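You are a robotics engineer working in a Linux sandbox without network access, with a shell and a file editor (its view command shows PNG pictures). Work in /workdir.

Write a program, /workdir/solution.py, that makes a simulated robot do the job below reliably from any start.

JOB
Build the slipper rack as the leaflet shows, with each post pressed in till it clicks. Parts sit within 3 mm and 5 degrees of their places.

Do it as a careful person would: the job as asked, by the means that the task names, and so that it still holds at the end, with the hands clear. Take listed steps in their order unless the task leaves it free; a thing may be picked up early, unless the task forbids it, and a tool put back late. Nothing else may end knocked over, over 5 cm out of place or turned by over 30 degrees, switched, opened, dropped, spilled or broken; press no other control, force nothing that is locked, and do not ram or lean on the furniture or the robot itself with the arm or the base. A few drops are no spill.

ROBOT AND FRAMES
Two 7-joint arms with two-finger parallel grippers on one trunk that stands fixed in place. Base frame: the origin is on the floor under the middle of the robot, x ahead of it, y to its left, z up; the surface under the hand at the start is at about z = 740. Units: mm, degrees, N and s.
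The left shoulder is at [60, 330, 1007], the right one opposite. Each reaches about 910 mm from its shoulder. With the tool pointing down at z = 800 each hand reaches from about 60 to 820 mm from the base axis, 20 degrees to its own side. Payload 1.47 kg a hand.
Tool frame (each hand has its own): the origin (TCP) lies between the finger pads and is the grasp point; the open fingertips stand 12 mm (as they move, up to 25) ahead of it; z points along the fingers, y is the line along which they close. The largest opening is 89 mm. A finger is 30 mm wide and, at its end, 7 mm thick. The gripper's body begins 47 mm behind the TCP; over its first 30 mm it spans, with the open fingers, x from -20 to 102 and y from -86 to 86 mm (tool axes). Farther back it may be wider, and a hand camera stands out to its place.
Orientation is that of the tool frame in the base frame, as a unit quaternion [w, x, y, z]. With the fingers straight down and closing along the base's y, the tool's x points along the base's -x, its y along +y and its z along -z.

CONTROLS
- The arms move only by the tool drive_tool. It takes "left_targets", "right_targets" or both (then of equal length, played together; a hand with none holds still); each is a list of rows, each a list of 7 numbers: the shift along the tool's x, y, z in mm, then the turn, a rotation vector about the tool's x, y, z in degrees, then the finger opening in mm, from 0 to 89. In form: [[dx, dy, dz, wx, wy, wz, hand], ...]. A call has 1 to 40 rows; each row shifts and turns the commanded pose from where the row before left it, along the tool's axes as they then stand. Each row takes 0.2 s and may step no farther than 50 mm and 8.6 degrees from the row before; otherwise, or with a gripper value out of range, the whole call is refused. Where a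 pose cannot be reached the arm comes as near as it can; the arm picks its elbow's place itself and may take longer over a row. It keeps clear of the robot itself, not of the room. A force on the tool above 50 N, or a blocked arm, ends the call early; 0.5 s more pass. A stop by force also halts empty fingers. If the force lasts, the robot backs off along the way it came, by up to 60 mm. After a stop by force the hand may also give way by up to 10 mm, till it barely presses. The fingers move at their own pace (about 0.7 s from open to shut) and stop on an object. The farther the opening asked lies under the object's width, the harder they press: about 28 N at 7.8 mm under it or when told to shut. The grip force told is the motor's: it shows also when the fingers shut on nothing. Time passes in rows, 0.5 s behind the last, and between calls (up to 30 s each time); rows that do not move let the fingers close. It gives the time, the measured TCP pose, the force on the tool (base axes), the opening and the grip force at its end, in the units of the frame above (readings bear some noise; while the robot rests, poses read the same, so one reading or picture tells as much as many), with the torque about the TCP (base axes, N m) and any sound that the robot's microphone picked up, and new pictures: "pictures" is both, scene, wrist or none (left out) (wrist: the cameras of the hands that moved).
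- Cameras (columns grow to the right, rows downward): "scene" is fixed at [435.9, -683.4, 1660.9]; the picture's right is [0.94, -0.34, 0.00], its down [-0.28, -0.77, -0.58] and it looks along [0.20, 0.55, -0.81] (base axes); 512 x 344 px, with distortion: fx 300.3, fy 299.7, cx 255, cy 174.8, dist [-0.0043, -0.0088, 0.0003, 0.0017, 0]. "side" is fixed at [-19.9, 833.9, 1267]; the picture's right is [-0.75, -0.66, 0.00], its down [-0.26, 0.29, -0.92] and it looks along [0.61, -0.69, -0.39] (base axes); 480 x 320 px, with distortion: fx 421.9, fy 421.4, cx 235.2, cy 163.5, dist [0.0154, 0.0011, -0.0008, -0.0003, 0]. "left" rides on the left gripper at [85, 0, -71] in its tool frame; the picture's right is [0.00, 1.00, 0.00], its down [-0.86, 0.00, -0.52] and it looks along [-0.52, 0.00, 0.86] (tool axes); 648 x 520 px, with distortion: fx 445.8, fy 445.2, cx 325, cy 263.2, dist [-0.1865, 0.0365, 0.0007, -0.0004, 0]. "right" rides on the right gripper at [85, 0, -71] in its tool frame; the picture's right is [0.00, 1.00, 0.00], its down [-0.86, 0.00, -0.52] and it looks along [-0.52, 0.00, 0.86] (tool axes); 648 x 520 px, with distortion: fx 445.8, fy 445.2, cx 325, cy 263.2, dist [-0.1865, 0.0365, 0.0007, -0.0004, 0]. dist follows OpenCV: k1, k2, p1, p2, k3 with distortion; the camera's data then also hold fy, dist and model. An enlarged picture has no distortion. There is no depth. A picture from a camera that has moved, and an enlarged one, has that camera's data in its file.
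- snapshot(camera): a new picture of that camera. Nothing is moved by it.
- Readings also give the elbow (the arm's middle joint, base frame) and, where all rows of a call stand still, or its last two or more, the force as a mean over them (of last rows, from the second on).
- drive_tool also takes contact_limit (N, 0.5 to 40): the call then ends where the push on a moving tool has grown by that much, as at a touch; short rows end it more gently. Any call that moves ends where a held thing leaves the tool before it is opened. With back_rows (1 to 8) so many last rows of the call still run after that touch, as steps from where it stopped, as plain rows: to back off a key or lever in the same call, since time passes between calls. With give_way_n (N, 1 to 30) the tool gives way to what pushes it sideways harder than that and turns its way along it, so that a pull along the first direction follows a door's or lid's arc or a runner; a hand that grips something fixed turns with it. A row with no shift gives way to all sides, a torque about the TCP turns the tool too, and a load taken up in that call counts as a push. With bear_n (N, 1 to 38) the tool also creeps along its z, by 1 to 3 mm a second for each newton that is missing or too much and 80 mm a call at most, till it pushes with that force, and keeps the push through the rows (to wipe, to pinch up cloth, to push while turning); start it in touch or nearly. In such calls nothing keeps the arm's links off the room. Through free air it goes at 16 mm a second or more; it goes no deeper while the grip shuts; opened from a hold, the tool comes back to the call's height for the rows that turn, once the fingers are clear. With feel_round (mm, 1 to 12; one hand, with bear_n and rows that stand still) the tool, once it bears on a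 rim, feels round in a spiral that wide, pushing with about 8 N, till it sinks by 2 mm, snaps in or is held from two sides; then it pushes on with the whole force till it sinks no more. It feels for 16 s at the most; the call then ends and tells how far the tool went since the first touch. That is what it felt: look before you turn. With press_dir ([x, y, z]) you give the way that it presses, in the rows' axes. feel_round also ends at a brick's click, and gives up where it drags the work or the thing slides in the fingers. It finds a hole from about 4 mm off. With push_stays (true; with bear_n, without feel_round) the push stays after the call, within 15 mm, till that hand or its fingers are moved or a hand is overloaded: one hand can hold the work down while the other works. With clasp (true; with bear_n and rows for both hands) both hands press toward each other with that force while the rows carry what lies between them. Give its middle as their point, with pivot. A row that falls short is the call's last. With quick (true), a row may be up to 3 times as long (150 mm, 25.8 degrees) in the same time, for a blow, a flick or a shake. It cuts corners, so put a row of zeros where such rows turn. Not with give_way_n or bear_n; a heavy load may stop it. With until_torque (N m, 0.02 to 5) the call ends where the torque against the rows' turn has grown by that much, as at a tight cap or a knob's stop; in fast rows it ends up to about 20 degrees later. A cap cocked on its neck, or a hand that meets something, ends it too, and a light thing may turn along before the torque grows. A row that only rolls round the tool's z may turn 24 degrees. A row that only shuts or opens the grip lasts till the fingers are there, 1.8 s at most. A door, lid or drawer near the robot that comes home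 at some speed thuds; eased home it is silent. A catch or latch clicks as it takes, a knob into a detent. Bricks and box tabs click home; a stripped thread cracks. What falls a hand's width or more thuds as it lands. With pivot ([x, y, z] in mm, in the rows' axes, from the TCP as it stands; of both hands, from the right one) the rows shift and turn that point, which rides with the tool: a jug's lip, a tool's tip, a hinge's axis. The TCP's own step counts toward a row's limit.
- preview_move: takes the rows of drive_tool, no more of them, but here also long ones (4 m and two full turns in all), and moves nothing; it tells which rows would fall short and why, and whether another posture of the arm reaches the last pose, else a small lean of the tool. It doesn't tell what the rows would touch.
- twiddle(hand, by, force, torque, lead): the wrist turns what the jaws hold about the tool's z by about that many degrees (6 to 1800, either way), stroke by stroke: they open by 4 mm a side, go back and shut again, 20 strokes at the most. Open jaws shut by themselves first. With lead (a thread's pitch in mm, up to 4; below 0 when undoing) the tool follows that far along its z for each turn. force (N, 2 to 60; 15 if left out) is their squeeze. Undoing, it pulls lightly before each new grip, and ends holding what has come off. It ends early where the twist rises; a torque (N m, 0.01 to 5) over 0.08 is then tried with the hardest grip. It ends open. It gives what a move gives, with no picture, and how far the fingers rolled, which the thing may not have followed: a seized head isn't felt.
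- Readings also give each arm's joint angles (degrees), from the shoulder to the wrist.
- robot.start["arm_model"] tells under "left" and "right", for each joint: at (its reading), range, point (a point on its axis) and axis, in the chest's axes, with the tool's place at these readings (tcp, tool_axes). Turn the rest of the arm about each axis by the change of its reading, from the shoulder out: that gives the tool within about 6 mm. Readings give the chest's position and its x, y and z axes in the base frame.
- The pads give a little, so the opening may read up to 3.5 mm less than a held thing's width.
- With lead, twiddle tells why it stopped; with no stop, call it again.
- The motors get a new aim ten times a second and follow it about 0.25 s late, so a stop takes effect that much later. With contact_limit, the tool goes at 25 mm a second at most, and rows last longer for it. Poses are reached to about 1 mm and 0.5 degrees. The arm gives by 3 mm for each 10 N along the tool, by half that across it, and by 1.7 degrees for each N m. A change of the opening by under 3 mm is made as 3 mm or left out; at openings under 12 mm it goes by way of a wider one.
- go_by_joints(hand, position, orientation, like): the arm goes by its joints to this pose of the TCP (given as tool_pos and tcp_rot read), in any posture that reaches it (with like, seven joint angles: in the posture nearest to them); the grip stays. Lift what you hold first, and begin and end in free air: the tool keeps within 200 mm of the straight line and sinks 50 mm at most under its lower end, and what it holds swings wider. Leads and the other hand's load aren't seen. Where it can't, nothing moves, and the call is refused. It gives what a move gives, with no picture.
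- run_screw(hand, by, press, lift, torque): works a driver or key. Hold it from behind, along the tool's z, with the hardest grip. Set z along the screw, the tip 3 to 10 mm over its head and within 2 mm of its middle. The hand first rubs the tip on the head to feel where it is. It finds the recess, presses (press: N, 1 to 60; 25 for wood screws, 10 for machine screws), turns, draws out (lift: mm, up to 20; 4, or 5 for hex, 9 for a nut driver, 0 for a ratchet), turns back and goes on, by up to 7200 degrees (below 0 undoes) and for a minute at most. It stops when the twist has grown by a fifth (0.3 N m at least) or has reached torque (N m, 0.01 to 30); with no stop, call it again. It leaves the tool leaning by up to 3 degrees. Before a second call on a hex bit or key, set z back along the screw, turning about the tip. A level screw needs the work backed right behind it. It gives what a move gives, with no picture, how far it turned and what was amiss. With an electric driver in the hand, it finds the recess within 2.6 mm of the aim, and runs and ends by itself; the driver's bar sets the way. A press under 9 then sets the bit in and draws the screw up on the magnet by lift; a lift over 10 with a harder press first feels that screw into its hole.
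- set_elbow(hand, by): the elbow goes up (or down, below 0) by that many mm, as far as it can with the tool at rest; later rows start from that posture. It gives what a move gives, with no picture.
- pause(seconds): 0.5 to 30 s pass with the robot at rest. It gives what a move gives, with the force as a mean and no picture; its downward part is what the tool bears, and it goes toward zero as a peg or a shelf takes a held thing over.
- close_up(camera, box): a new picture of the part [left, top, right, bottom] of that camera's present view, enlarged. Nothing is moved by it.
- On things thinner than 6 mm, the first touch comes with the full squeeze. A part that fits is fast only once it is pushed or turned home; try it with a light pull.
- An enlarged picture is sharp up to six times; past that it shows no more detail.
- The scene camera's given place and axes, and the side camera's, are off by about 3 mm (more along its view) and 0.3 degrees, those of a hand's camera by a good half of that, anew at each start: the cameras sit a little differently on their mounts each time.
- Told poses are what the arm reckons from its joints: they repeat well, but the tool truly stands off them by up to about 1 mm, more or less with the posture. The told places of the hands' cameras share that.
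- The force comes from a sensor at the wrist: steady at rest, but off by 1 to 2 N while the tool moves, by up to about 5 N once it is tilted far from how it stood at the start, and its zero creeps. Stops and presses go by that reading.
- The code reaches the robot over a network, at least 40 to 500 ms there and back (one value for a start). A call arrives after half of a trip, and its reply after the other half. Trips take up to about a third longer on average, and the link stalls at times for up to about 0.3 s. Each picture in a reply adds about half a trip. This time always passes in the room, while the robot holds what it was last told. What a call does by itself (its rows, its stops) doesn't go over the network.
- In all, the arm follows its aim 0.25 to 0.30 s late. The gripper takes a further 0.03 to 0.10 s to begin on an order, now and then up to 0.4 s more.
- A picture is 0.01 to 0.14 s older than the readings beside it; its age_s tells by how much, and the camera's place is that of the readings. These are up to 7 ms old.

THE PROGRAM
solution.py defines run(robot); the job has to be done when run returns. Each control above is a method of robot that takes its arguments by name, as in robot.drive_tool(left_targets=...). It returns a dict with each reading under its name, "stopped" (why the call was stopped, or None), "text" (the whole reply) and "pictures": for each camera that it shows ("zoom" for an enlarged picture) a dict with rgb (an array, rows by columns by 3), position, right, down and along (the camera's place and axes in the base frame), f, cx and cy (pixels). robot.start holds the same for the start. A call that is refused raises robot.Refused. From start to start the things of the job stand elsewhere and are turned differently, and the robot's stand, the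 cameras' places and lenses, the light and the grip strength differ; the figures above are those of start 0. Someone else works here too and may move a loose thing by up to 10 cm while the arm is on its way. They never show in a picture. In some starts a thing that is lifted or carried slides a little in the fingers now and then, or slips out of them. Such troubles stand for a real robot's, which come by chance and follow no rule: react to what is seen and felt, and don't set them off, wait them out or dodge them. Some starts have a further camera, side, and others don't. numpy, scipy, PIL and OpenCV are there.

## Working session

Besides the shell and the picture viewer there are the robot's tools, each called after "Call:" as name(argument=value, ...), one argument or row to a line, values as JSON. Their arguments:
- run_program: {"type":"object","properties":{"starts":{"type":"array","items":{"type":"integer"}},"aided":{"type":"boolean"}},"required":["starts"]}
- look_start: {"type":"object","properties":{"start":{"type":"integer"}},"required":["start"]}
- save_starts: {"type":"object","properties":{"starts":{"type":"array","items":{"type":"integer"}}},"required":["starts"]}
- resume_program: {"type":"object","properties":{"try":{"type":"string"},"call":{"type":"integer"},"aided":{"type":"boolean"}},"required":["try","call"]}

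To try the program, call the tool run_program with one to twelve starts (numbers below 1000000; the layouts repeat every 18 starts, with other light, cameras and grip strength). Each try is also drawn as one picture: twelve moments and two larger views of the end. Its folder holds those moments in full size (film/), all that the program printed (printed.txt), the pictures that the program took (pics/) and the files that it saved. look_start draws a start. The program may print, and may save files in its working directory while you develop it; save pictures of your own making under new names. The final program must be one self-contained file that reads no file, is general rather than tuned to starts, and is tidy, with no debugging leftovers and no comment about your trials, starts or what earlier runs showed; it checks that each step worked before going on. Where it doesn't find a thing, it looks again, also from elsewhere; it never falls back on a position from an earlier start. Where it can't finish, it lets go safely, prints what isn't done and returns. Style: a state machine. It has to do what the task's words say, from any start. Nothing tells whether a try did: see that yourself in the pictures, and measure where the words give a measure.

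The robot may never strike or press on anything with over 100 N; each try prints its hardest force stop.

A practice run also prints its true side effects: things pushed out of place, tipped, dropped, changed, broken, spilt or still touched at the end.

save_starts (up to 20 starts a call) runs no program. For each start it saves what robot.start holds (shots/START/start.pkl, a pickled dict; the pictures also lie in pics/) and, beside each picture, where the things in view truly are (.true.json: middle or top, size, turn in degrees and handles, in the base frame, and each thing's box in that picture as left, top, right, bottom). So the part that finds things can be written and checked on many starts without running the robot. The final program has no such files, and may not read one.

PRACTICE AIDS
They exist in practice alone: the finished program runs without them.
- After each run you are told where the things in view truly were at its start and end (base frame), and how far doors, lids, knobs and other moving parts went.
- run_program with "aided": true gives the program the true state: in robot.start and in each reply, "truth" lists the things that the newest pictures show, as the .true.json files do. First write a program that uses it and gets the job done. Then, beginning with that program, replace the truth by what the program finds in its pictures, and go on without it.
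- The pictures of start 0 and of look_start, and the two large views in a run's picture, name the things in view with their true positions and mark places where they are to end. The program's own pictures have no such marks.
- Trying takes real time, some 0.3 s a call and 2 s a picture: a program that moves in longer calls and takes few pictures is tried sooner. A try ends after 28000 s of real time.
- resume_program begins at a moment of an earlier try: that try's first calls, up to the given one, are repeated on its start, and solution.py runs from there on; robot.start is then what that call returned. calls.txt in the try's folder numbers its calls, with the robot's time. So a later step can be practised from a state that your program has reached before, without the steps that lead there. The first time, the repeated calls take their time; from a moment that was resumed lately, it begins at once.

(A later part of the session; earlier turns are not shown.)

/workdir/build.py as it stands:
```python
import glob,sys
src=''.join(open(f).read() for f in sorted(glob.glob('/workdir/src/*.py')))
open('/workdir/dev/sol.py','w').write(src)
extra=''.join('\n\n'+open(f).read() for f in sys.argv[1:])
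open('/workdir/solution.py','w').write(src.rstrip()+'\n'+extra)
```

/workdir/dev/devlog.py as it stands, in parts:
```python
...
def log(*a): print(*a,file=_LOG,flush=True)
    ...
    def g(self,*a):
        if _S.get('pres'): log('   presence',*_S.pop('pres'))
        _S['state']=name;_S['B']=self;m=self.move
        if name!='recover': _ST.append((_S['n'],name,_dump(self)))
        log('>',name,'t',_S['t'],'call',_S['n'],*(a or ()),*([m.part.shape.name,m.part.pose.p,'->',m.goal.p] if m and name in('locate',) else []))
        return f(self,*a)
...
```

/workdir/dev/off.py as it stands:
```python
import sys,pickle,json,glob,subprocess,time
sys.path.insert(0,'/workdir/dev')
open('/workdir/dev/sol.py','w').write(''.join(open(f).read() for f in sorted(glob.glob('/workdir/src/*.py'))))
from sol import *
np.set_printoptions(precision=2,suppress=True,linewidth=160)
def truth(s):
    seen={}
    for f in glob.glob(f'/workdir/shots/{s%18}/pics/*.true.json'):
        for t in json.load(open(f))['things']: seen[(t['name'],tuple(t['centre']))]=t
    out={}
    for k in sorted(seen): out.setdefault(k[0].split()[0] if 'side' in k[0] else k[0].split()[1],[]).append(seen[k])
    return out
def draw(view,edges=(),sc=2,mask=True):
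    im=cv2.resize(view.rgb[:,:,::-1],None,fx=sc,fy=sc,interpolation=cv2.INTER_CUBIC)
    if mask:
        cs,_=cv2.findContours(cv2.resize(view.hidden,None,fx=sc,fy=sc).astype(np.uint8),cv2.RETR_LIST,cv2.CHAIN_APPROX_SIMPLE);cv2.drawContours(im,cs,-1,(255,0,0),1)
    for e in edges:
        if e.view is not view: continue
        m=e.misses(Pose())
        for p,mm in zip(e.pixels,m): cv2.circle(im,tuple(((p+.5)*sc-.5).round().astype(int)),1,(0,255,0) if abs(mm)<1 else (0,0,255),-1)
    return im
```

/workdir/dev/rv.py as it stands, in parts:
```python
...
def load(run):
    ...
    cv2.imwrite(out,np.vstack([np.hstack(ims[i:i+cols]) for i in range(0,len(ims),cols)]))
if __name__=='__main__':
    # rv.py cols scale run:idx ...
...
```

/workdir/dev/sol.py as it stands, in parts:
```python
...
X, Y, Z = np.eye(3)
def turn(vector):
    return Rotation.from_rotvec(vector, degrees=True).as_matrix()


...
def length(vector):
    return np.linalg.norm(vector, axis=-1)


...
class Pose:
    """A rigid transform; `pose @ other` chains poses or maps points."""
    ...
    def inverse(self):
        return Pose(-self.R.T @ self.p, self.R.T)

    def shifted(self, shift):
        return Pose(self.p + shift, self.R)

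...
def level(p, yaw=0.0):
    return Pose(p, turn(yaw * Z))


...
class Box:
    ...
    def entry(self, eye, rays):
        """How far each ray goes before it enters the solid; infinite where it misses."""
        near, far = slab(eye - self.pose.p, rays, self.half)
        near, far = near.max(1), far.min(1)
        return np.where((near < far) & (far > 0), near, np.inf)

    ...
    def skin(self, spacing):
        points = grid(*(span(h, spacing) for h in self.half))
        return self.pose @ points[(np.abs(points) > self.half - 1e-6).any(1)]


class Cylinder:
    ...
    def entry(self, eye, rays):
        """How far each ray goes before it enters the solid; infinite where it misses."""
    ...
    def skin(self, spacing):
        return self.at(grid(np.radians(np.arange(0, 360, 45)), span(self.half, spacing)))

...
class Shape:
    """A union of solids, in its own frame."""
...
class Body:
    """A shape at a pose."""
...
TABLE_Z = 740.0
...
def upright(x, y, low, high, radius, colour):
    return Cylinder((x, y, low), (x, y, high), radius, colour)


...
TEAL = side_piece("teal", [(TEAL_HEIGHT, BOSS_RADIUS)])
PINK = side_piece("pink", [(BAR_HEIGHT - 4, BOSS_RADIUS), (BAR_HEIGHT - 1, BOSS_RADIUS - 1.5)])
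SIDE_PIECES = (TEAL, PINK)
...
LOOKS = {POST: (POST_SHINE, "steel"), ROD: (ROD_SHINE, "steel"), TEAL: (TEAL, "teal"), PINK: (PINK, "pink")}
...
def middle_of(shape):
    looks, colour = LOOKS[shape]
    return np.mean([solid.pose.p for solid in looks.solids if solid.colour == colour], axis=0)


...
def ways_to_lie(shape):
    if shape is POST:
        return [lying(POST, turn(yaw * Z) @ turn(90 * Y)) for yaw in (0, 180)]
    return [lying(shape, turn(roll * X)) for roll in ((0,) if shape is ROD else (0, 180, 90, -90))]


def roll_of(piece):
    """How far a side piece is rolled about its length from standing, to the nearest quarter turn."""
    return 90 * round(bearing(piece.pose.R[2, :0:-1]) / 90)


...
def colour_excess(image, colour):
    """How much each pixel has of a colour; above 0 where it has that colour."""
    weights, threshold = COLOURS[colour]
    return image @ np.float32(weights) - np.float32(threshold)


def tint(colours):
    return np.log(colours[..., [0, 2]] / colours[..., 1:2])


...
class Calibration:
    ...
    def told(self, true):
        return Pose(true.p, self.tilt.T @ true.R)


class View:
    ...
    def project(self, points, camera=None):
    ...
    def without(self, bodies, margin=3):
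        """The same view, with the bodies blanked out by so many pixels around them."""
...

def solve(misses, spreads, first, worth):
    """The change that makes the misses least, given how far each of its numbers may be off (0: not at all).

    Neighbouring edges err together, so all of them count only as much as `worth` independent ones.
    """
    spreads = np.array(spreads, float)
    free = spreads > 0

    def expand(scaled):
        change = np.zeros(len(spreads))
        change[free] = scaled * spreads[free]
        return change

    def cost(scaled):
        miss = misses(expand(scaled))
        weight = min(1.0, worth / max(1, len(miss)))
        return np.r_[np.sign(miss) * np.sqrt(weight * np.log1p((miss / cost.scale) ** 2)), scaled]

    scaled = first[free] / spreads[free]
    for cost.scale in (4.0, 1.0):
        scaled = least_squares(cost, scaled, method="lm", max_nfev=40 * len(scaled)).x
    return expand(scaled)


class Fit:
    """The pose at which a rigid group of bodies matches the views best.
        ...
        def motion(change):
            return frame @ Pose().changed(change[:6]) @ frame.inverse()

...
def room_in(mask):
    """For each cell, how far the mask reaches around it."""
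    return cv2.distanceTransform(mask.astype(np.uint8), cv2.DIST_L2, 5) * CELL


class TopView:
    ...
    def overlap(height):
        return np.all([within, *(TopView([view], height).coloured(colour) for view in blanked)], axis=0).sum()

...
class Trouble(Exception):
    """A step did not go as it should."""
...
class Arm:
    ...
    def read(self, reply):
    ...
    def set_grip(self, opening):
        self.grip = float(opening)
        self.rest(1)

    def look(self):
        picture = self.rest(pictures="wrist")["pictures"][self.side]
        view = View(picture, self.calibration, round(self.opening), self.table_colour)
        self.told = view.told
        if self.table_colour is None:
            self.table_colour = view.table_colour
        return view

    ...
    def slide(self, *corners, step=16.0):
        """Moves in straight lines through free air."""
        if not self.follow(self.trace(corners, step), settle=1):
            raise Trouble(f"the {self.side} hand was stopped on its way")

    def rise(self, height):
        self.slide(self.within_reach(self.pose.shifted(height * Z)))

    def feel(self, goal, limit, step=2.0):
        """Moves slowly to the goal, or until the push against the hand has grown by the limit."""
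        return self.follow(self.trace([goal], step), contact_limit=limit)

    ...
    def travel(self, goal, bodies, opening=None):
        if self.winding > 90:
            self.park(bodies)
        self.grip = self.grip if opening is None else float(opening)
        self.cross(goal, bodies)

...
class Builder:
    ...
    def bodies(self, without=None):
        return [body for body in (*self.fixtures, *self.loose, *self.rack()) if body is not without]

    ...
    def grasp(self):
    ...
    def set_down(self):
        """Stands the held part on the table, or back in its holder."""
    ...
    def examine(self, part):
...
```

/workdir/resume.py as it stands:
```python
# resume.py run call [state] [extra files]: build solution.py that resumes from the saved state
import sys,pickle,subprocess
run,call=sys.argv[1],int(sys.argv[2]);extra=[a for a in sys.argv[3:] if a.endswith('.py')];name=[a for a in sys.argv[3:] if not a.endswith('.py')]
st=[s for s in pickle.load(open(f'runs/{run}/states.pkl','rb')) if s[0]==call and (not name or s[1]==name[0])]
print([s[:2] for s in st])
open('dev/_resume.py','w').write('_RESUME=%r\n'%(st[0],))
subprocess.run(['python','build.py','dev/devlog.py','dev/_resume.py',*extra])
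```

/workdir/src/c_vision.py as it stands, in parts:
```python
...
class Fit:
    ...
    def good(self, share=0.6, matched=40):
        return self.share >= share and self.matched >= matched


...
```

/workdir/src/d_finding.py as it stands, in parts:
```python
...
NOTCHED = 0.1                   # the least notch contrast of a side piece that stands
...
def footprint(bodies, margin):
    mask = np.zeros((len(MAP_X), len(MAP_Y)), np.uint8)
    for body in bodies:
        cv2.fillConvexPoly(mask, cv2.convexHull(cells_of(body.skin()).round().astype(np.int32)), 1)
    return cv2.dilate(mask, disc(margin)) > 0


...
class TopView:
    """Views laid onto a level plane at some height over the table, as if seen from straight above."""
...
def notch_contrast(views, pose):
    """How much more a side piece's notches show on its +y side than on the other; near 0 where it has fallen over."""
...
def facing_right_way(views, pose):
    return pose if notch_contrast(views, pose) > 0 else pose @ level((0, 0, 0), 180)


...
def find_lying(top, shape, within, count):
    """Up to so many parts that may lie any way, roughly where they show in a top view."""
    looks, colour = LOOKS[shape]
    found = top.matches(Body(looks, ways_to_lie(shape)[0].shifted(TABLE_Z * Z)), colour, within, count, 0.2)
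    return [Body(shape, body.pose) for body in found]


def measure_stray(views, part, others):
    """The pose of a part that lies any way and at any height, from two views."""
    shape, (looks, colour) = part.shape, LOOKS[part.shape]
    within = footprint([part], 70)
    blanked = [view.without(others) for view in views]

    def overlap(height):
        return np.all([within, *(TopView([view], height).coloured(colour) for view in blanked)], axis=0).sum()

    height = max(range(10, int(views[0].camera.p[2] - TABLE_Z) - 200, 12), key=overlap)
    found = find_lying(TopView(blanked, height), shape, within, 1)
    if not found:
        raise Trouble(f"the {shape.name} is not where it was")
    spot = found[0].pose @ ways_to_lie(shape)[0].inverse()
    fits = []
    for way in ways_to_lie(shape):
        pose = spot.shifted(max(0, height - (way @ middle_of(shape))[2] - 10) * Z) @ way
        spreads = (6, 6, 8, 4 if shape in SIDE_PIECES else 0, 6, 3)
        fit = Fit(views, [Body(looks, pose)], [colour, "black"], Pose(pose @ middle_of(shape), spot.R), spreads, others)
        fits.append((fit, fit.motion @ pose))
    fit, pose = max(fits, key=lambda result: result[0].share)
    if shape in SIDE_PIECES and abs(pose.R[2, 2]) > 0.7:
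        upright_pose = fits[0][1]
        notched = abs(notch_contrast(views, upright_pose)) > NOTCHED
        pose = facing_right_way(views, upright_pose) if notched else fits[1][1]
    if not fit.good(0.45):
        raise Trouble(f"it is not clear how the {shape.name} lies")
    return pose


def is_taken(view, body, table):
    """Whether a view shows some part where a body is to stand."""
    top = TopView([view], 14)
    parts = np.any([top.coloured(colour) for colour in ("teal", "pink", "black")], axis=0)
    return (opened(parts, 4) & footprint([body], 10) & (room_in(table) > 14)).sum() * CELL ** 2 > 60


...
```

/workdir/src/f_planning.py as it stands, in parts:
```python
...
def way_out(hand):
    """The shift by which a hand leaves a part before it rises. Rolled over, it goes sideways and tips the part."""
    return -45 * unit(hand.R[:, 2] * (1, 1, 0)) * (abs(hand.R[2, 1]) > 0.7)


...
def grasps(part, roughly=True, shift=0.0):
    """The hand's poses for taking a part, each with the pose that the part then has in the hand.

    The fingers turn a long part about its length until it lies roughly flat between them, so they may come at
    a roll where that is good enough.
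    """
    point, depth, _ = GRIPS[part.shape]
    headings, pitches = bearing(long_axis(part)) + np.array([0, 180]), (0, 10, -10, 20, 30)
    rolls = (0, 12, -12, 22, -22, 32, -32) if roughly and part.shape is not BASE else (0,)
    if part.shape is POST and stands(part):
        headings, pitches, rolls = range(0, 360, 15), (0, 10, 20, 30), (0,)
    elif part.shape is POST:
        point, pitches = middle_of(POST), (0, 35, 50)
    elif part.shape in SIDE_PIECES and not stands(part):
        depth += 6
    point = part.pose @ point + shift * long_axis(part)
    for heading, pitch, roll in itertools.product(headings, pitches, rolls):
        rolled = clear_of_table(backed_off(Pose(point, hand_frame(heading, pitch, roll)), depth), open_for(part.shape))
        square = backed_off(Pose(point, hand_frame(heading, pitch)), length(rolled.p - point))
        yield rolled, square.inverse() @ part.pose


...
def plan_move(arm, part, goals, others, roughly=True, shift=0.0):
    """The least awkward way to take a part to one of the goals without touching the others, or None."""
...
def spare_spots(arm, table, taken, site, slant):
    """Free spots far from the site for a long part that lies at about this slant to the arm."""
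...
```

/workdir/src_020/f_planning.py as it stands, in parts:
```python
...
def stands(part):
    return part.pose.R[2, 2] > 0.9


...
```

View /workdir/v/a.png

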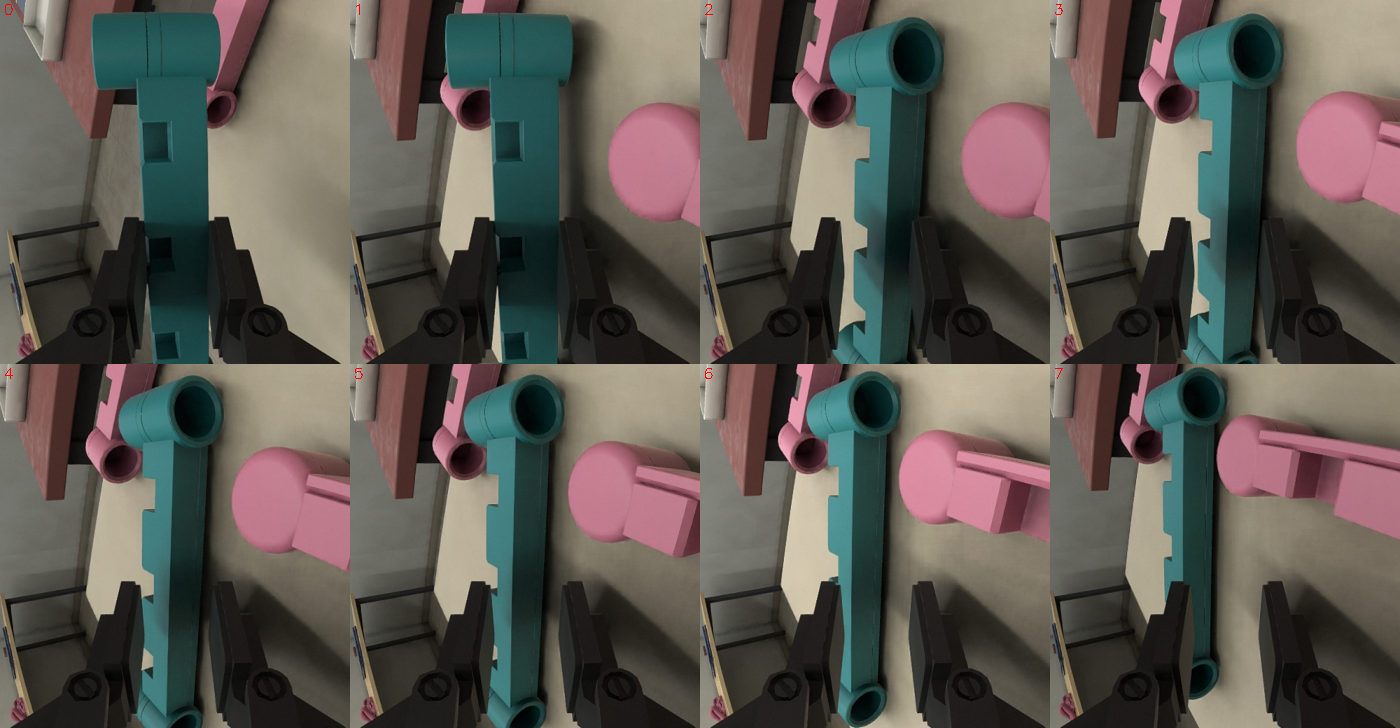

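```bash
cd /workdir; python - <<'EOF'
def sub(path, old, new, count=1):
    s=open(path).read()
    assert s.count(old)==1, (path, old, s.count(old))
    open(path,'w').write(s.replace(old,new))
p='src/c_vision.py'
sub(p,'''def tint(colours):''','''def has_colour(image, colour):
    if colour == "teal":        # its edges are told by their darkness too, but its patches by their hue alone
        return image @ np.float32([-1, 0.5, 0.5]) > 0.09 * (1 + image[..., 1])
    return colour_excess(image, colour) > 0


def tint(colours):''')
sub(p,'''def solve(misses, spreads, first, worth):''','''def overlap(views, body, colours):
    """How well a body's silhouette agrees with the patches of its colours around it, from 0 to 1."""
    both = either = 0
    for view in views:
        near = np.zeros(view.hidden.shape, np.uint8)
        hull = cv2.convexHull(view.project(body.skin()).astype(np.int32))
        cv2.polylines(cv2.fillConvexPoly(near, hull, 1), [hull], True, 1, 20)
        rows, columns = np.nonzero((near > 0) & (view.hidden == 0))
        if len(rows):
            rays = view.rays(np.c_[columns, rows])
            inside = np.isfinite(body.entry(view.camera.p, rays))
            coloured = np.any([has_colour(view.image[rows, columns], colour) for colour in colours], axis=0)
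            both, either = both + (inside & coloured).sum(), either + (inside | coloured).sum()
    return both / max(1, either)


def solve(misses, spreads, first, worth):''')
EOF
cat > dev/t23.py <<'EOF'
from rv import *
import sol
vs=load('022_start46')
for shape,ix,mid,yaw,lab in ((PINK,(5,6),(868,544.7),177.1,0),(PINK,(12,13),(628,695.5),176.8,90),(PINK,(14,15),(651,686),4.8,-90),(TEAL,(25,26),(545.3,606.3),26.5,-90),(PINK,(16,17),(649,687.7),0,-90),(TEAL,(18,19),(547.4,533.7),78.3,0),(TEAL,(33,34),(514,599),30,-90)):
    spot=level((*mid,740),yaw);views=[vs[i] for i in ix];out=[]
    others=[b for b in views[0].bodies if b.shape is shape and length(b.pose.p-spot.p)>40]
    for way in ways_to_lie(shape):
        pose=spot@way
        f=Fit(views,[Body(shape,pose)],[shape.name],Pose(pose@middle_of(shape),spot.R),(6,6,8,2,6,3))
        out.append('%.2f/%.3f z%.0f r%.0f'%(f.share,overlap([v.without(others) for v in views],Body(shape,f.motion@pose),[shape.name]),f.change[2],f.change[3]))
    print(shape.name,lab,' | '.join(out))
EOF
python dev/t23.py
```

```text
pink 0 0.93/0.887 z-1 r-0 | 0.69/0.854 z4 r-0 | 0.46/0.755 z2 r-2 | 0.57/0.749 z-2 r10
pink 90 0.59/0.791 z3 r0 | 0.70/0.777 z8 r0 | 0.77/0.912 z3 r-6 | 0.62/0.836 z-0 r-0
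pink -90 0.73/0.815 z2 r2 | 0.61/0.775 z8 r2 | 0.53/0.833 z2 r-5 | 0.73/0.891 z3 r7
teal -90 0.66/0.731 z1 r0 | 0.51/0.742 z-7 r0 | 0.56/0.802 z-0 r0 | 0.63/0.942 z1 r1
pink -90 0.72/0.813 z2 r2 | 0.62/0.774 z8 r2 | 0.53/0.831 z2 r-5 | 0.74/0.890 z3 r7
teal 0 0.83/0.847 z5 r5 | 0.65/0.814 z-9 r0 | 0.41/0.624 z3 r-1 | 0.47/0.636 z-2 r8
teal -90 0.67/0.729 z1 r2 | 0.52/0.734 z-7 r2 | 0.58/0.801 z-0 r0 | 0.69/0.938 z0 r-0
```

```bash
cd /workdir; python - <<'EOF'
def sub(path, old, new, count=1):
    s=open(path).read()
    assert s.count(old)==1, (path, old, s.count(old))
    open(path,'w').write(s.replace(old,new))
p='src/c_vision.py'
sub(p,'> 0.09 * (1 + image[..., 1])','> 0.16')
p='src/d_finding.py'
sub(p,'''        if colour == "teal":        # its edges are told by their darkness too, but its patches by their hue alone
            return self.seen & (self.image @ np.float32([-1, 0.5, 0.5]) > 0.16)
        return self.seen & (colour_excess(self.image, colour) > 0)
''','''        return self.seen & has_colour(self.image, colour)
''')
s=open(p).read()
a=s.index('def measure_stray');b=s.index('def is_taken')
s=s[:a]+'''def measure_stray(views, part, others):
    """The pose of a part that lies any way and at any height, from two views."""
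    shape, (looks, colour) = part.shape, LOOKS[part.shape]
    colours, within = looks.colours, footprint([part], 70)
    blanked = [view.without(others) for view in views]

    def agreement(height):
        return np.all([within, *(TopView([view], height).coloured(colour) for view in blanked)], axis=0).sum()

    height = max(range(10, int(views[0].camera.p[2] - TABLE_Z) - 200, 12), key=agreement)
    found = find_lying(TopView(blanked, height), shape, within, 1)
    if not found:
        raise Trouble(f"the {shape.name} is not where it was")
    spot = found[0].pose @ ways_to_lie(shape)[0].inverse()
    fits = []
    for way in ways_to_lie(shape):
        pose = spot.shifted(max(0, height - (way @ middle_of(shape))[2] - 10) * Z) @ way
        fit = Fit(views, [Body(looks, pose)], colours, Pose(pose @ middle_of(shape), spot.R), (6, 6, 8, 0, 6, 3), others)
        fits.append((fit, fit.motion @ pose))
    fit, pose = max(fits, key=lambda result: overlap(blanked, Body(looks, result[1]), colours))
    if not fit.good(0.4):
        raise Trouble(f"it is not clear how the {shape.name} lies")
    if shape in SIDE_PIECES and abs(pose.R[2, 2]) > 0.7:
        (_, standing), (_, upside_down) = fits[:2]
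        return facing_right_way(views, standing) if abs(notch_contrast(views, standing)) > NOTCHED else upside_down
    return pose


'''+s[b:]
open(p,'w').write(s)
p='src/f_planning.py'
sub(p,'''    elif part.shape in SIDE_PIECES and not stands(part):
        depth += 6
''','')
EOF
cat > dev/x1.py <<'EOF'
def lay(b,part,d,height):
    way=Pose(height*Z,turn((roll_of(part)+d)*X))@Pose(-middle_of(part.shape))
    taken=[*b.bodies(part),Body(Shape("site",[Box((-205,205),(-130,130),(0,1))]),b.base.pose)]
    for spot in spare_spots(b.left,b.table,taken,b.base.pose,0):
        b.move=plan_move(b.left,part,[spot@level((0,0,0),y)@way for y in (0,180)],b.bodies(part),False)
        if b.move: return True
def over(b,part,d,gap,raise_,step):
    arm=b.left
    if not lay(b,part,d,30): log('NO PLAN');return False
    b.grasp()
    goal=b.move.goal@arm.held.pose.inverse()
    arm.travel(goal.shifted(55*Z),b.others())
    arm.feel(goal.shifted(4*Z),7,4.0);arm.feel(goal.shifted(-14*Z),4,1.5)
    log('TRY',part.shape.name,'from',roll_of(part),'d',d,'gap',gap,'raise',raise_,'hold',arm.held.pose.p,'w',arm.opening,'centre z',(arm.pose@arm.held.pose@middle_of(part.shape))[2]-740,'F',arm.force)
    arm.slide(arm.pose.shifted(raise_*Z))
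    arm.held=None;arm.set_grip(arm.opening+gap)
    arm.slide(arm.pose.shifted(way_out(arm.pose)),step=step)
    arm.rise(45);part.pose=b.move.goal
    b.examine(part);log('GOT',roll_of(part));return True
def experiment(b):
    teal=b.move.part
    pink=[p for p in b.loose if p.shape is PINK and p.pose.p[1]>650][0]
    b.strays=[teal,pink]
    for part in (teal,pink):
        b.examine(part)
        for d,gap,r,step in ((55,3.5,2,5),(60,3.5,2,5),(50,3.5,2,5),(55,5,3,5),(55,3.5,1,10)):
            if roll_of(part)==0: over(b,part,57*(1 if d==55 else -1),3.5,2,5)
            if roll_of(part): over(b,part,-d*np.sign(roll_of(part)),gap,r,step)
EOF
python resume.py 022_start46 184 grasp dev/x1.py
```

```text
[(184, 'grasp')]
```

Call:
resume_program(
  try="022_start46",
  call=184,
)

```text
start 46: the program ran to its end; ended at 707 s after 74 calls; force stops 0; side effects: none; picture: runs/024_start46/film.png
truly, at the start (base frame, mm): rack base middle [665.0, 82.0, 753.0], turned 111.0 degrees; teal side piece middle [441.0, 380.0, 761.0], turned 1.0 degrees; teal side piece middle [547.0, 534.0, 761.0], turned 168.0 degrees; shelf rod middle [625.0, -146.0, 762.0], turned 90.0 degrees; shelf rod middle [625.0, -184.0, 762.0], turned 90.0 degrees; shelf rod middle [625.0, -226.0, 762.0], turned 90.0 degrees; pink side piece middle [868.0, 544.0, 754.0], turned -93.0 degrees; pink side piece middle [635.0, 499.0, 754.0], turned -163.0 degrees; shelf rod middle [625.0, -266.0, 762.0], turned 90.0 degrees; shelf rod middle [625.0, -304.0, 762.0], turned 90.0 degrees; shelf rod middle [625.0, -344.0, 762.0], turned 90.0 degrees; rack post middle [720.0, 470.0, 799.0], turned -90.0 degrees; rack post middle [720.0, 420.0, 799.0], turned -90.0 degrees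; rack post middle [720.0, 370.0, 799.0], turned -90.0 degrees; rack post middle [720.0, 320.0, 799.0], turned -90.0 degrees; rack post middle [770.0, 470.0, 799.0], turned -90.0 degrees
truly, at the end (base frame, mm): rack base middle [517.0, 106.0, 753.0], turned 90.0 degrees; teal side piece middle [441.0, 380.0, 761.0], turned 1.0 degrees; teal side piece middle [546.0, 572.0, 754.0], turned 119.0 degrees; shelf rod middle [625.0, -146.0, 762.0], turned 90.0 degrees; shelf rod middle [625.0, -184.0, 762.0], turned 90.0 degrees; shelf rod middle [625.0, -226.0, 762.0], turned 90.0 degrees; pink side piece middle [650.0, 688.0, 754.0], turned 89.0 degrees; pink side piece middle [637.0, 492.0, 754.0], turned -163.0 degrees; shelf rod middle [625.0, -266.0, 762.0], turned 90.0 degrees; shelf rod middle [625.0, -304.0, 762.0], turned 90.0 degrees; shelf rod middle [625.0, -344.0, 762.0], turned 90.0 degrees; rack post middle [720.0, 470.0, 799.0], turned -90.0 degrees; rack post middle [720.0, 420.0, 799.0], turned -90.0 degrees; rack post middle [720.0, 370.0, 799.0], turned -90.0 degrees; rack post middle [720.0, 320.0, 799.0], turned -90.0 degrees; rack post middle [770.0, 470.0, 799.0], turned -90.0 degrees
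```

```bash
cd /workdir; r=$(ls runs | tail -1); grep -E 'TRY|GOT|NO PLAN|stray|Trouble|leant' runs/$r/log.txt | cut -c1-170
```

```text
   stray teal mid [545.4 606.2 754.4] axis [8.9 4.5 0. ] roll -90 notch -0.04
TRY teal from -90 d 55 gap 3.5 raise 2 hold [-0.  16.  18.6] w 24.1 centre z 22.190985215940714 F [-0.5  0.7  0.3]
   stray teal mid [542.7 609.9 753.5] axis [9.1 4.1 0. ] roll -90 notch -0.04
GOT -90
NO PLAN
TRY teal from -90 d 50 gap 3.5 raise 2 hold [ 0.  16.  17.1] w 24.1 centre z 21.49157457428862 F [-0.5  0.9  0.5]
   stray teal mid [543.3 612.2 754.2] axis [8.7 4.9 0.1] roll -90 notch -0.07
GOT -90
TRY teal from -90 d 55 gap 5 raise 3 hold [-0.  16.  18.8] w 24.1 centre z 22.180613644583218 F [-0.5  0.4  0.2]
   stray teal mid [543.3 610.5 754.5] axis [9.  4.4 0. ] roll -90 notch -0.05
GOT -90
TRY teal from -90 d 55 gap 3.5 raise 1 hold [-0.  16.  18.4] w 24.1 centre z 22.242089206399783 F [-1.   1.1  0.4]
   stray teal mid [549.2 567.3 755.7] axis [ 8.7  4.9 -0. ] roll -90 notch -0.06
GOT -90
   stray pink mid [650.  687.8 754.3] axis [10.  -0.2 -0. ] roll -90 notch -0.03
NO PLAN
NO PLAN
NO PLAN
NO PLAN
NO PLAN
```

```bash
cd /workdir; nproc; python -c "import mujoco" 2>&1 | tail -1; python -c "import numba" 2>&1 | tail -1; which gcc cc g++ clang; r=024_start46; grep -A9 -m1 '> grasp' runs/$r/log.txt | cut -c1-150
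```

```text
2
ModuleNotFoundError: No module named 'numba'
> grasp t 521.7 call 188
    #189 l n7 [524.4 594.5 818.6] h26.5 l19.9 F [-0.4  0.2 -0.3] w 31.5 J -16 17 -12 131 18 13 -17 
    #190 l n13 [541.3 602.2 771.1] h26.4 l19.9 F [ 0.1  0.2 -0.2] w 31.5 J -20 26 -7 127 21 8 -20 
    #191 l n1 [541.3 602.1 771.1] h26.4 l19.9 F [-0.5 -0.1  1.1] w 24.1 J -20 26 -7 127 21 8 -20 
    #192 l n6 [540.3 602.3 810.5] h26.4 l20.0 F [-0.5  0.1 -1. ] w 24.1 J -16 20 -12 128 18 13 -17 
    #193 l n11 [552.1 584.1 834.7] h18.4 l57.7 F [-0.7  0.6 -0.5] w 24.1 J 41 47 -58 117 -33 37 40 
    #194 l n13 [551.5 584.3 782. ] h18.5 l57.2 F [-0.7  0.5 -0.5] w 24.1 J 38 54 -54 115 -31 33 44 
    #195 l n12 [551.3 585.  771. ] h18.5 l57.2 F [-0.5  0.7  0.3] w 24.1 J 37 55 -53 115 -31 32 44 ['stopped in row 11 (left hand): the force o']
TRY teal from -90 d 55 gap 3.5 raise 2 hold [-0.  16.  18.6] w 24.1 centre z 22.190985215940714 F [-0.5  0.7  0.3]
    #196 l n2 [551.2 584.9 772.7] h18.1 l57.4 F [-0.6  0.6 -0.5] w 24.1 J 37 55 -53 115 -31 33 44 which: no gcc in (/usr/local/sbin:/usr/local/bin:/usr/sbin:/usr/bin:/sbin:/bin)
which: no cc in (/usr/local/sbin:/usr/local/bin:/usr/sbin:/usr/bin:/sbin:/bin)
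which: no g++ in (/usr/local/sbin:/usr/local/bin:/usr/sbin:/usr/bin:/sbin:/bin)
which: no clang in (/usr/local/sbin:/usr/local/bin:/usr/sbin:/usr/bin:/sbin:/bin)
```

```bash
cd /workdir; cat > dev/tip2d.py <<'EOF'
# toy 2D model of tipping a side piece upright. u horizontal (towards the hand's side), z up
import numpy as np,sys
rng=np.random.default_rng(0)
def rot(p,t): # piece coords -> world, tilt t (top leans to -u)
    c,s=np.cos(t),np.sin(t);return np.stack([p[...,0]*c-p[...,1]*s,p[...,0]*s+p[...,1]*c],-1)
def simulate(ways,reps=24,T=0.55):
    # ways: (n, k, 4) waypoints of [tip-centre u, z, roll deg, opening]; the first is the gripped state; depth per way
    W,depth,t0=ways;n=len(W);W=np.repeat(W,reps,0).copy();depth=np.repeat(depth,reps);t0=np.repeat(t0,reps);N=len(W)
    teal=rng.random(N)<.5;H=np.where(teal,42,25.);com=np.c_[np.full(N,13.5),np.where(teal,18.5,15.5)];I=np.where(teal,115,80.)
    mt=rng.uniform(.3,1,N);mf=rng.uniform(.7,1.5,N);de=rng.normal(0,.8,N);W[:,1:,3]+=rng.normal(0,.7,(N,W.shape[1]-1));W[:,1:,:2]+=rng.normal(0,.4,(N,W.shape[1]-1,2))
    r=np.radians(W[:,0,2]);t=np.radians(t0)-r+np.radians(rng.normal(0,1.5,N))
    ax=-np.c_[np.sin(r),np.cos(r)];centre=W[:,0,:2]-ax*(depth+de)[:,None]
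    boss=np.stack([np.c_[np.zeros(N)+a,H*b] for a in(0,27) for b in(0,1)],1)-com[:,None]
    bar=np.array([[5,5],[22,5],[5,28],[22,28.]])[None]-com[:,None];bc=np.array([13.5,16.5])-com
    x=centre-rot(bc,t);low=(x[:,None]+rot(boss,t[:,None]))[...,1].min(1);x[:,1]-=low;W[:,:,1]-=low[:,None]
    v=np.zeros((N,2));om=np.zeros(N);dt=4e-4;k=1.5e5;c=300;S=np.zeros((N,16));steps=int(T/dt)
    def boxc(p,hx,hy):
        dx,dy=hx-abs(p[...,0]),hy-abs(p[...,1]);pen=np.minimum(dx,dy);isx=dx<dy
        return pen,np.stack([np.sign(p[...,0])*isx,np.sign(p[...,1])*~isx],-1)
    W=np.concatenate([W,W[:,-1:]],1)
    for j in range(W.shape[1]-1):
        D=(W[:,j+1]-W[:,j])/T
        for i in range(steps):
            h=W[:,j]+D*i*dt;r=np.radians(h[:,2]);dr=np.radians(D[:,2]);w=h[:,3]
            P,Nn,pen,Vo,mu=[],[],[],[],[]
            p=rot(boss,t[:,None]);P.append(p);pen.append(-(x[:,None]+p)[...,1]);Nn.append(np.broadcast_to([0,1.],p.shape));Vo.append(0*p);mu.append(mt[:,None]+0*pen[-1])
            pb=rot(bar,t[:,None])
            for s in(-1,1):
                fc=np.c_[s*(w/2+3.5),np.full(N,20.)]
                loc=rot(x[:,None]+pb-h[:,None,:2],r[:,None])-fc[:,None]
                e,nn=boxc(loc,3.5,20)
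                tips=h[:,None,:2]+rot(np.stack([np.c_[s*(w/2+o),0*w] for o in(0,7)],1),-r[:,None])
                l2=rot(tips-x[:,None],-t[:,None])-bc[:,None];e2,n2=boxc(l2,8.5,11.5)
                pp=np.concatenate([pb,tips-x[:,None]],1);P.append(pp);pen.append(np.c_[e,e2]);Nn.append(np.concatenate([rot(nn,-r[:,None]),-rot(n2,t[:,None])],1))
                q=pp+x[:,None]-h[:,None,:2]
                Vo.append(D[:,None,:2]+dr[:,None,None]*np.stack([q[...,1],-q[...,0]],-1)+rot(np.c_[s*D[:,3]/2,0*w],-r)[:,None]);mu.append(mf[:,None]+0*pen[-1])
            P,Nn,pen,Vo,mu=(np.concatenate(a,1) for a in(P,Nn,pen,Vo,mu))
            vr=v[:,None]+om[:,None,None]*np.stack([-P[...,1],P[...,0]],-1)-Vo
            Tn=np.stack([-Nn[...,1],Nn[...,0]],-1);vn=(vr*Nn).sum(-1);vt=(vr*Tn).sum(-1)
            F=np.maximum(0,k*pen-c*vn*.4)*(pen>0);S=np.clip(S+k*vt*dt,-mu*F,mu*F);Ft=-np.clip(S+.3*c*vt,-mu*F,mu*F)
            f=F[...,None]*Nn+Ft[...,None]*Tn
            v+=dt*(f.sum(1)+(0,-9810));om+=dt*(P[...,0]*f[...,1]-P[...,1]*f[...,0]).sum(1)/I;x+=dt*v;t+=dt*om
    return (np.round(np.degrees(t)/90)*90==t0-90).reshape(n,reps).mean(1)
def start(r,d,t0=90):
    t=np.radians(t0-r);c=rot(np.array([13.5,16.5]),t)
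    return np.r_[c-d*np.array([np.sin(np.radians(r)),np.cos(np.radians(r))]),r,23.]
def upper(s): r=np.radians(s[2]);return s[:2]+s[3]/2*np.array([-np.cos(r),np.sin(r)])
def at(up,r,w): a=np.radians(r);return np.r_[up-w/2*np.array([-np.cos(a),np.sin(a)]),r,w]
def lowest(s): return s[1]-(s[3]/2+7)*np.sin(np.radians(s[2]))
def scissor(r0,d,r1,dx1,dz1,ang,L):
    s=start(r0,d);up=upper(s);ws=[s]
    for f in(.35,1):
        r=r0+(r1-r0)*f;u=up+f*np.array([dx1,dz1]);w=min(60,(u[1]-.5)/np.sin(np.radians(r))-7);ws.append(at(u,r,w))
    e=ws[-1].copy();e[:2]+=L*np.array([np.cos(np.radians(ang)),np.sin(np.radians(ang))]);ws.append(e);f=e.copy();f[:2]+=(25,25);ws.append(f)
    return ws
def pull(r0,d,gap,ang,L=12):
    s=start(r0,d);a=s.copy();a[3]+=gap;a[1]+=max(0,.3-lowest(a));e=a.copy();e[:2]+=L*np.array([np.cos(np.radians(ang)),np.sin(np.radians(ang))]);g=e.copy();g[:2]+=e[:2]-a[:2];f=g.copy();f[:2]+=(25,5)
    return [s,a,e,g,f]
if __name__=='__main__':
    cases=[('pull',r,d,g,a) for r,d in((55,6.4),(50,10),(55,9),(55,11),(60,8)) for g in(3,6) for a in(0,20)]
    cases+=[('scissor',r,d,r1,dx,dz,a,18) for r,d in((45,10),(50,10),(55,8)) for r1 in(20,35) for dx,dz in((0,0),(6,3),(10,2)) for a in(10,35)]
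    W=np.array([globals()[c[0]](*c[1:]) for c in cases])
    ok=simulate((W,np.array([c[2] for c in cases],float),np.full(len(cases),90.)),16)
    for c,o,w in zip(cases,ok,W): print(c,'%.2f'%o,'low %.1f'%lowest(w[0]),'w',w[:3,3].round())
EOF
time python dev/tip2d.py
```

```text
('pull', 55, 6.4, 3, 0) 0.94 low 2.4 w [23. 26. 26.]
('pull', 55, 6.4, 3, 20) 1.00 low 2.4 w [23. 26. 26.]
('pull', 55, 6.4, 6, 0) 1.00 low 2.4 w [23. 29. 29.]
('pull', 55, 6.4, 6, 20) 1.00 low 2.4 w [23. 29. 29.]
('pull', 50, 10, 3, 0) 0.81 low 0.7 w [23. 26. 26.]
('pull', 50, 10, 3, 20) 0.94 low 0.7 w [23. 26. 26.]
('pull', 50, 10, 6, 0) 0.81 low 0.7 w [23. 29. 29.]
('pull', 50, 10, 6, 20) 0.94 low 0.7 w [23. 29. 29.]
('pull', 55, 9, 3, 0) 1.00 low 0.9 w [23. 26. 26.]
('pull', 55, 9, 3, 20) 1.00 low 0.9 w [23. 26. 26.]
('pull', 55, 9, 6, 0) 1.00 low 0.9 w [23. 29. 29.]
('pull', 55, 9, 6, 20) 0.88 low 0.9 w [23. 29. 29.]
('pull', 55, 11, 3, 0) 0.88 low -0.2 w [23. 26. 26.]
('pull', 55, 11, 3, 20) 0.69 low -0.2 w [23. 26. 26.]
('pull', 55, 11, 6, 0) 0.81 low -0.2 w [23. 29. 29.]
('pull', 55, 11, 6, 20) 0.81 low -0.2 w [23. 29. 29.]
('pull', 60, 8, 3, 0) 1.00 low 1.0 w [23. 26. 26.]
('pull', 60, 8, 3, 20) 1.00 low 1.0 w [23. 26. 26.]
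('pull', 60, 8, 6, 0) 1.00 low 1.0 w [23. 29. 29.]
('pull', 60, 8, 6, 20) 1.00 low 1.0 w [23. 29. 29.]
('scissor', 45, 10, 20, 0, 0, 10, 18) 0.69 low 1.1 w [23. 30. 57.]
('scissor', 45, 10, 20, 0, 0, 35, 18) 0.75 low 1.1 w [23. 30. 57.]
('scissor', 45, 10, 20, 6, 3, 10, 18) 1.00 low 1.1 w [23. 32. 60.]
('scissor', 45, 10, 20, 6, 3, 35, 18) 1.00 low 1.1 w [23. 32. 60.]
('scissor', 45, 10, 20, 10, 2, 10, 18) 0.62 low 1.1 w [23. 31. 60.]
('scissor', 45, 10, 20, 10, 2, 35, 18) 1.00 low 1.1 w [23. 31. 60.]
('scissor', 45, 10, 35, 0, 0, 10, 18) 0.94 low 1.1 w [23. 26. 31.]
('scissor', 45, 10, 35, 0, 0, 35, 18) 0.69 low 1.1 w [23. 26. 31.]
('scissor', 45, 10, 35, 6, 3, 10, 18) 0.81 low 1.1 w [23. 27. 36.]
('scissor', 45, 10, 35, 6, 3, 35, 18) 0.81 low 1.1 w [23. 27. 36.]
('scissor', 45, 10, 35, 10, 2, 10, 18) 0.88 low 1.1 w [23. 27. 34.]
('scissor', 45, 10, 35, 10, 2, 35, 18) 0.94 low 1.1 w [23. 27. 34.]
('scissor', 50, 10, 20, 0, 0, 10, 18) 0.88 low 0.7 w [23. 29. 60.]
('scissor', 50, 10, 20, 0, 0, 35, 18) 0.69 low 0.7 w [23. 29. 60.]
('scissor', 50, 10, 20, 6, 3, 10, 18) 1.00 low 0.7 w [23. 31. 60.]
('scissor', 50, 10, 20, 6, 3, 35, 18) 0.94 low 0.7 w [23. 31. 60.]
('scissor', 50, 10, 20, 10, 2, 10, 18) 0.88 low 0.7 w [23. 31. 60.]
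('scissor', 50, 10, 20, 10, 2, 35, 18) 1.00 low 0.7 w [23. 31. 60.]
('scissor', 50, 10, 35, 0, 0, 10, 18) 1.00 low 0.7 w [23. 26. 33.]
('scissor', 50, 10, 35, 0, 0, 35, 18) 0.81 low 0.7 w [23. 26. 33.]
('scissor', 50, 10, 35, 6, 3, 10, 18) 1.00 low 0.7 w [23. 27. 39.]
('scissor', 50, 10, 35, 6, 3, 35, 18) 1.00 low 0.7 w [23. 27. 39.]
('scissor', 50, 10, 35, 10, 2, 10, 18) 1.00 low 0.7 w [23. 27. 37.]
('scissor', 50, 10, 35, 10, 2, 35, 18) 1.00 low 0.7 w [23. 27. 37.]
('scissor', 55, 8, 20, 0, 0, 10, 18) 1.00 low 1.5 w [23. 31. 60.]
('scissor', 55, 8, 20, 0, 0, 35, 18) 1.00 low 1.5 w [23. 31. 60.]
('scissor', 55, 8, 20, 6, 3, 10, 18) 1.00 low 1.5 w [23. 32. 60.]
('scissor', 55, 8, 20, 6, 3, 35, 18) 1.00 low 1.5 w [23. 32. 60.]
('scissor', 55, 8, 20, 10, 2, 10, 18) 0.94 low 1.5 w [23. 32. 60.]
('scissor', 55, 8, 20, 10, 2, 35, 18) 1.00 low 1.5 w [23. 32. 60.]
('scissor', 55, 8, 35, 0, 0, 10, 18) 1.00 low 1.5 w [23. 27. 38.]
('scissor', 55, 8, 35, 0, 0, 35, 18) 1.00 low 1.5 w [23. 27. 38.]
('scissor', 55, 8, 35, 6, 3, 10, 18) 1.00 low 1.5 w [23. 29. 43.]
('scissor', 55, 8, 35, 6, 3, 35, 18) 1.00 low 1.5 w [23. 29. 43.]
('scissor', 55, 8, 35, 10, 2, 10, 18) 0.94 low 1.5 w [23. 28. 41.]
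('scissor', 55, 8, 35, 10, 2, 35, 18) 1.00 low 1.5 w [23. 28. 41.]
real	0m20.541s
user	0m19.867s
sys	0m0.488s
```

```bash
cd /workdir; sed -i 's/np.where(teal,18.5,15.5)\]/np.where(teal,18.5,15.5)+rng.uniform(0,3,N)]/; s/de=rng.normal(0,.8,N)/de=rng.uniform(-4,1,N)/; s/x\[:,1\]-=low;W\[:,:,1\]-=low\[:,None\]/low-=rng.uniform(0,2.5,N);x[:,1]-=low;W[:,:,1]-=low[:,None]/' dev/tip2d.py
cat > dev/t24.py <<'EOF'
from tip2d import *
cases=[('pull',r,d,g,a) for r,d in((55,6.4),(55,9),(55,11),(60,9),(60,11),(65,9)) for g in(3,6) for a in(0,-10)]
cases+=[('scissor',r,d,r1,dx,dz,a,18) for r,d in((45,11),(50,11),(55,10)) for r1 in(20,35) for dx,dz in((3,0),(6,2),(10,2)) for a in(20,)]
W=np.array([globals()[c[0]](*c[1:]) for c in cases])
ok=simulate((W,np.array([c[2] for c in cases],float),np.full(len(cases),90.)),60,.7)
for c,o,w in zip(cases,ok,W): print(*c,'%.2f'%o,'low %.1f'%lowest(w[0]),'w',w[:3,3].round())
EOF
time python dev/t24.py | paste - -
```

```text
pull 55 6.4 3 0 0.95 low 2.4 w [23. 26. 26.]	pull 55 6.4 3 -10 0.67 low 2.4 w [23. 26. 26.]
pull 55 6.4 6 0 0.75 low 2.4 w [23. 29. 29.]	pull 55 6.4 6 -10 0.52 low 2.4 w [23. 29. 29.]
pull 55 9 3 0 0.72 low 0.9 w [23. 26. 26.]	pull 55 9 3 -10 0.82 low 0.9 w [23. 26. 26.]
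pull 55 9 6 0 0.35 low 0.9 w [23. 29. 29.]	pull 55 9 6 -10 0.40 low 0.9 w [23. 29. 29.]
pull 55 11 3 0 0.18 low -0.2 w [23. 26. 26.]	pull 55 11 3 -10 1.00 low -0.2 w [23. 26. 26.]
pull 55 11 6 0 0.18 low -0.2 w [23. 29. 29.]	pull 55 11 6 -10 0.15 low -0.2 w [23. 29. 29.]
pull 60 9 3 0 0.68 low 0.5 w [23. 26. 26.]	pull 60 9 3 -10 0.80 low 0.5 w [23. 26. 26.]
pull 60 9 6 0 0.35 low 0.5 w [23. 29. 29.]	pull 60 9 6 -10 0.40 low 0.5 w [23. 29. 29.]
pull 60 11 3 0 0.70 low -0.5 w [23. 26. 26.]	pull 60 11 3 -10 0.95 low -0.5 w [23. 26. 26.]
pull 60 11 6 0 0.48 low -0.5 w [23. 29. 29.]	pull 60 11 6 -10 0.62 low -0.5 w [23. 29. 29.]
pull 65 9 3 0 0.95 low 0.1 w [23. 26. 26.]	pull 65 9 3 -10 0.95 low 0.1 w [23. 26. 26.]
pull 65 9 6 0 0.57 low 0.1 w [23. 29. 29.]	pull 65 9 6 -10 0.77 low 0.1 w [23. 29. 29.]
scissor 45 11 20 3 0 20 18 0.20 low 0.4 w [23. 29. 55.]	scissor 45 11 20 6 2 20 18 0.32 low 0.4 w [23. 30. 60.]
scissor 45 11 20 10 2 20 18 0.42 low 0.4 w [23. 30. 60.]	scissor 45 11 35 3 0 20 18 0.28 low 0.4 w [23. 25. 30.]
scissor 45 11 35 6 2 20 18 0.37 low 0.4 w [23. 26. 33.]	scissor 45 11 35 10 2 20 18 0.32 low 0.4 w [23. 26. 33.]
scissor 50 11 20 3 0 20 18 0.32 low 0.1 w [23. 28. 59.]	scissor 50 11 20 6 2 20 18 0.27 low 0.1 w [23. 30. 60.]
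scissor 50 11 20 10 2 20 18 0.22 low 0.1 w [23. 30. 60.]	scissor 50 11 35 3 0 20 18 0.28 low 0.1 w [23. 25. 32.]
scissor 50 11 35 6 2 20 18 0.22 low 0.1 w [23. 26. 36.]	scissor 50 11 35 10 2 20 18 0.32 low 0.1 w [23. 26. 36.]
scissor 55 10 20 3 0 20 18 0.30 low 0.4 w [23. 29. 60.]	scissor 55 10 20 6 2 20 18 0.18 low 0.4 w [23. 30. 60.]
scissor 55 10 20 10 2 20 18 0.32 low 0.4 w [23. 30. 60.]	scissor 55 10 35 3 0 20 18 0.35 low 0.4 w [23. 26. 36.]
scissor 55 10 35 6 2 20 18 0.42 low 0.4 w [23. 27. 39.]	scissor 55 10 35 10 2 20 18 0.35 low 0.4 w [23. 27. 39.]
real	1m9.586s
user	1m6.172s
sys	0m2.683s
```

```bash
cd /workdir; cat > dev/x1.py <<'EOF'
def lay(b,part,d,height):
    global grasps
    g=grasps
    way=Pose(height*Z,turn((roll_of(part)+d)*X))@Pose(-middle_of(part.shape))
    taken=[*b.bodies(part),Body(Shape("site",[Box((-205,205),(-130,130),(0,1))]),b.base.pose)]
    spots=[s for sl in(0,45,135,90) for s in spare_spots(b.left,b.table&(room_in(b.table)>20),taken,b.base.pose,sl)]
    if d: grasps=lambda *a:[x for x in g(*a) if x[0].R[2,2]<-.999]
    b.move=None
    for spot in spots:
        b.move=plan_move(b.left,part,[spot@level((0,0,0),y)@way for y in (0,180)],b.bodies(part),not d)
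        if b.move: break
    grasps=g
    return b.move
def over(b,part,d,gap,force):
    arm=b.left
    if not lay(b,part,d,30):
        log('NO PLAN')
        if not lay(b,part,0,14): return
        b.grasp();b.set_down();b.examine(part)
        if not lay(b,part,d,30): return
    b.grasp()
    goal=b.move.goal@arm.held.pose.inverse()
    arm.travel(goal.shifted(55*Z),b.others())
    arm.feel(goal.shifted(4*Z),7,4.0);arm.feel(goal.shifted(-14*Z),4,1.5)
    log('TRY',part.shape.name,'from',roll_of(part),'d',d,'gap',gap,'force',force,'hold',arm.held.pose.p,'w',arm.opening,'centre z',(arm.pose@arm.held.pose@middle_of(part.shape))[2]-740,'F',arm.force)
    arm.look()
    arm.held=None;arm.set_grip(arm.opening+gap)
    arm.look()
    step=np.r_[way_out(arm.pose)@arm.told.R/15,0,0,0]
    opt=dict(bear_n=force,press_dir=[*map(float,-Z@arm.told.R)]) if force else {}
    arm.call([step]*5,**opt);arm.look()
    arm.call([step]*10,**opt);arm.look()
    arm.rise(45);part.pose=b.move.goal
    b.examine(part);log('GOT',roll_of(part));return True
def experiment(b):
    teal=b.move.part
    pink=[p for p in b.loose if p.shape is PINK and p.pose.p[1]>650][0]
    b.strays=[teal,pink]
    for part in (teal,pink):
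        b.examine(part)
        for d,gap,force in ((57,3,0),(57,3,2),(52,3,2)):
            if roll_of(part)==0: over(b,part,57*(1 if d==57 else -1),3,0)
            if roll_of(part): over(b,part,-d*np.sign(roll_of(part)),gap,force)
EOF
python resume.py 022_start46 184 grasp dev/x1.py
```

```text
[(184, 'grasp')]
```

Call:
resume_program(
  try="022_start46",
  call=184,
)

```text
start 46: the program ran to its end; ended at 600 s after 32 calls; force stops 0; side effects: none; picture: runs/025_start46/film.png
truly, at the start (base frame, mm): rack base middle [665.0, 82.0, 753.0], turned 111.0 degrees; teal side piece middle [441.0, 380.0, 761.0], turned 1.0 degrees; teal side piece middle [547.0, 534.0, 761.0], turned 168.0 degrees; shelf rod middle [625.0, -146.0, 762.0], turned 90.0 degrees; shelf rod middle [625.0, -184.0, 762.0], turned 90.0 degrees; shelf rod middle [625.0, -226.0, 762.0], turned 90.0 degrees; pink side piece middle [868.0, 544.0, 754.0], turned -93.0 degrees; pink side piece middle [635.0, 499.0, 754.0], turned -163.0 degrees; shelf rod middle [625.0, -266.0, 762.0], turned 90.0 degrees; shelf rod middle [625.0, -304.0, 762.0], turned 90.0 degrees; shelf rod middle [625.0, -344.0, 762.0], turned 90.0 degrees; rack post middle [720.0, 470.0, 799.0], turned -90.0 degrees; rack post middle [720.0, 420.0, 799.0], turned -90.0 degrees; rack post middle [720.0, 370.0, 799.0], turned -90.0 degrees; rack post middle [720.0, 320.0, 799.0], turned -90.0 degrees; rack post middle [770.0, 470.0, 799.0], turned -90.0 degrees
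truly, at the end (base frame, mm): rack base middle [517.0, 106.0, 753.0], turned 90.0 degrees; teal side piece middle [441.0, 380.0, 761.0], turned 1.0 degrees; teal side piece middle [540.0, 665.0, 754.0], turned 76.0 degrees; shelf rod middle [625.0, -146.0, 762.0], turned 90.0 degrees; shelf rod middle [625.0, -184.0, 762.0], turned 90.0 degrees; shelf rod middle [625.0, -226.0, 762.0], turned 90.0 degrees; pink side piece middle [650.0, 689.0, 754.0], turned 87.0 degrees; pink side piece middle [637.0, 483.0, 754.0], turned -161.0 degrees; shelf rod middle [625.0, -266.0, 762.0], turned 90.0 degrees; shelf rod middle [625.0, -304.0, 762.0], turned 90.0 degrees; shelf rod middle [625.0, -344.0, 762.0], turned 90.0 degrees; rack post middle [720.0, 470.0, 799.0], turned -90.0 degrees; rack post middle [720.0, 420.0, 799.0], turned -90.0 degrees; rack post middle [720.0, 370.0, 799.0], turned -90.0 degrees; rack post middle [720.0, 320.0, 799.0], turned -90.0 degrees; rack post middle [770.0, 470.0, 799.0], turned -90.0 degrees
CRASH ution.py", line 1980, in over
    b.grasp();b.set_down();b.examine(part)
    ~~~~~~~^^
  File "solution.py", line 1933, in g
    return f(self,*a)
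  File "solution.py", line 1645, in grasp
    raise Trouble(f"the fingers missed the {part.shape.name}")
<run_path>.Trouble: the fingers missed the teal
```

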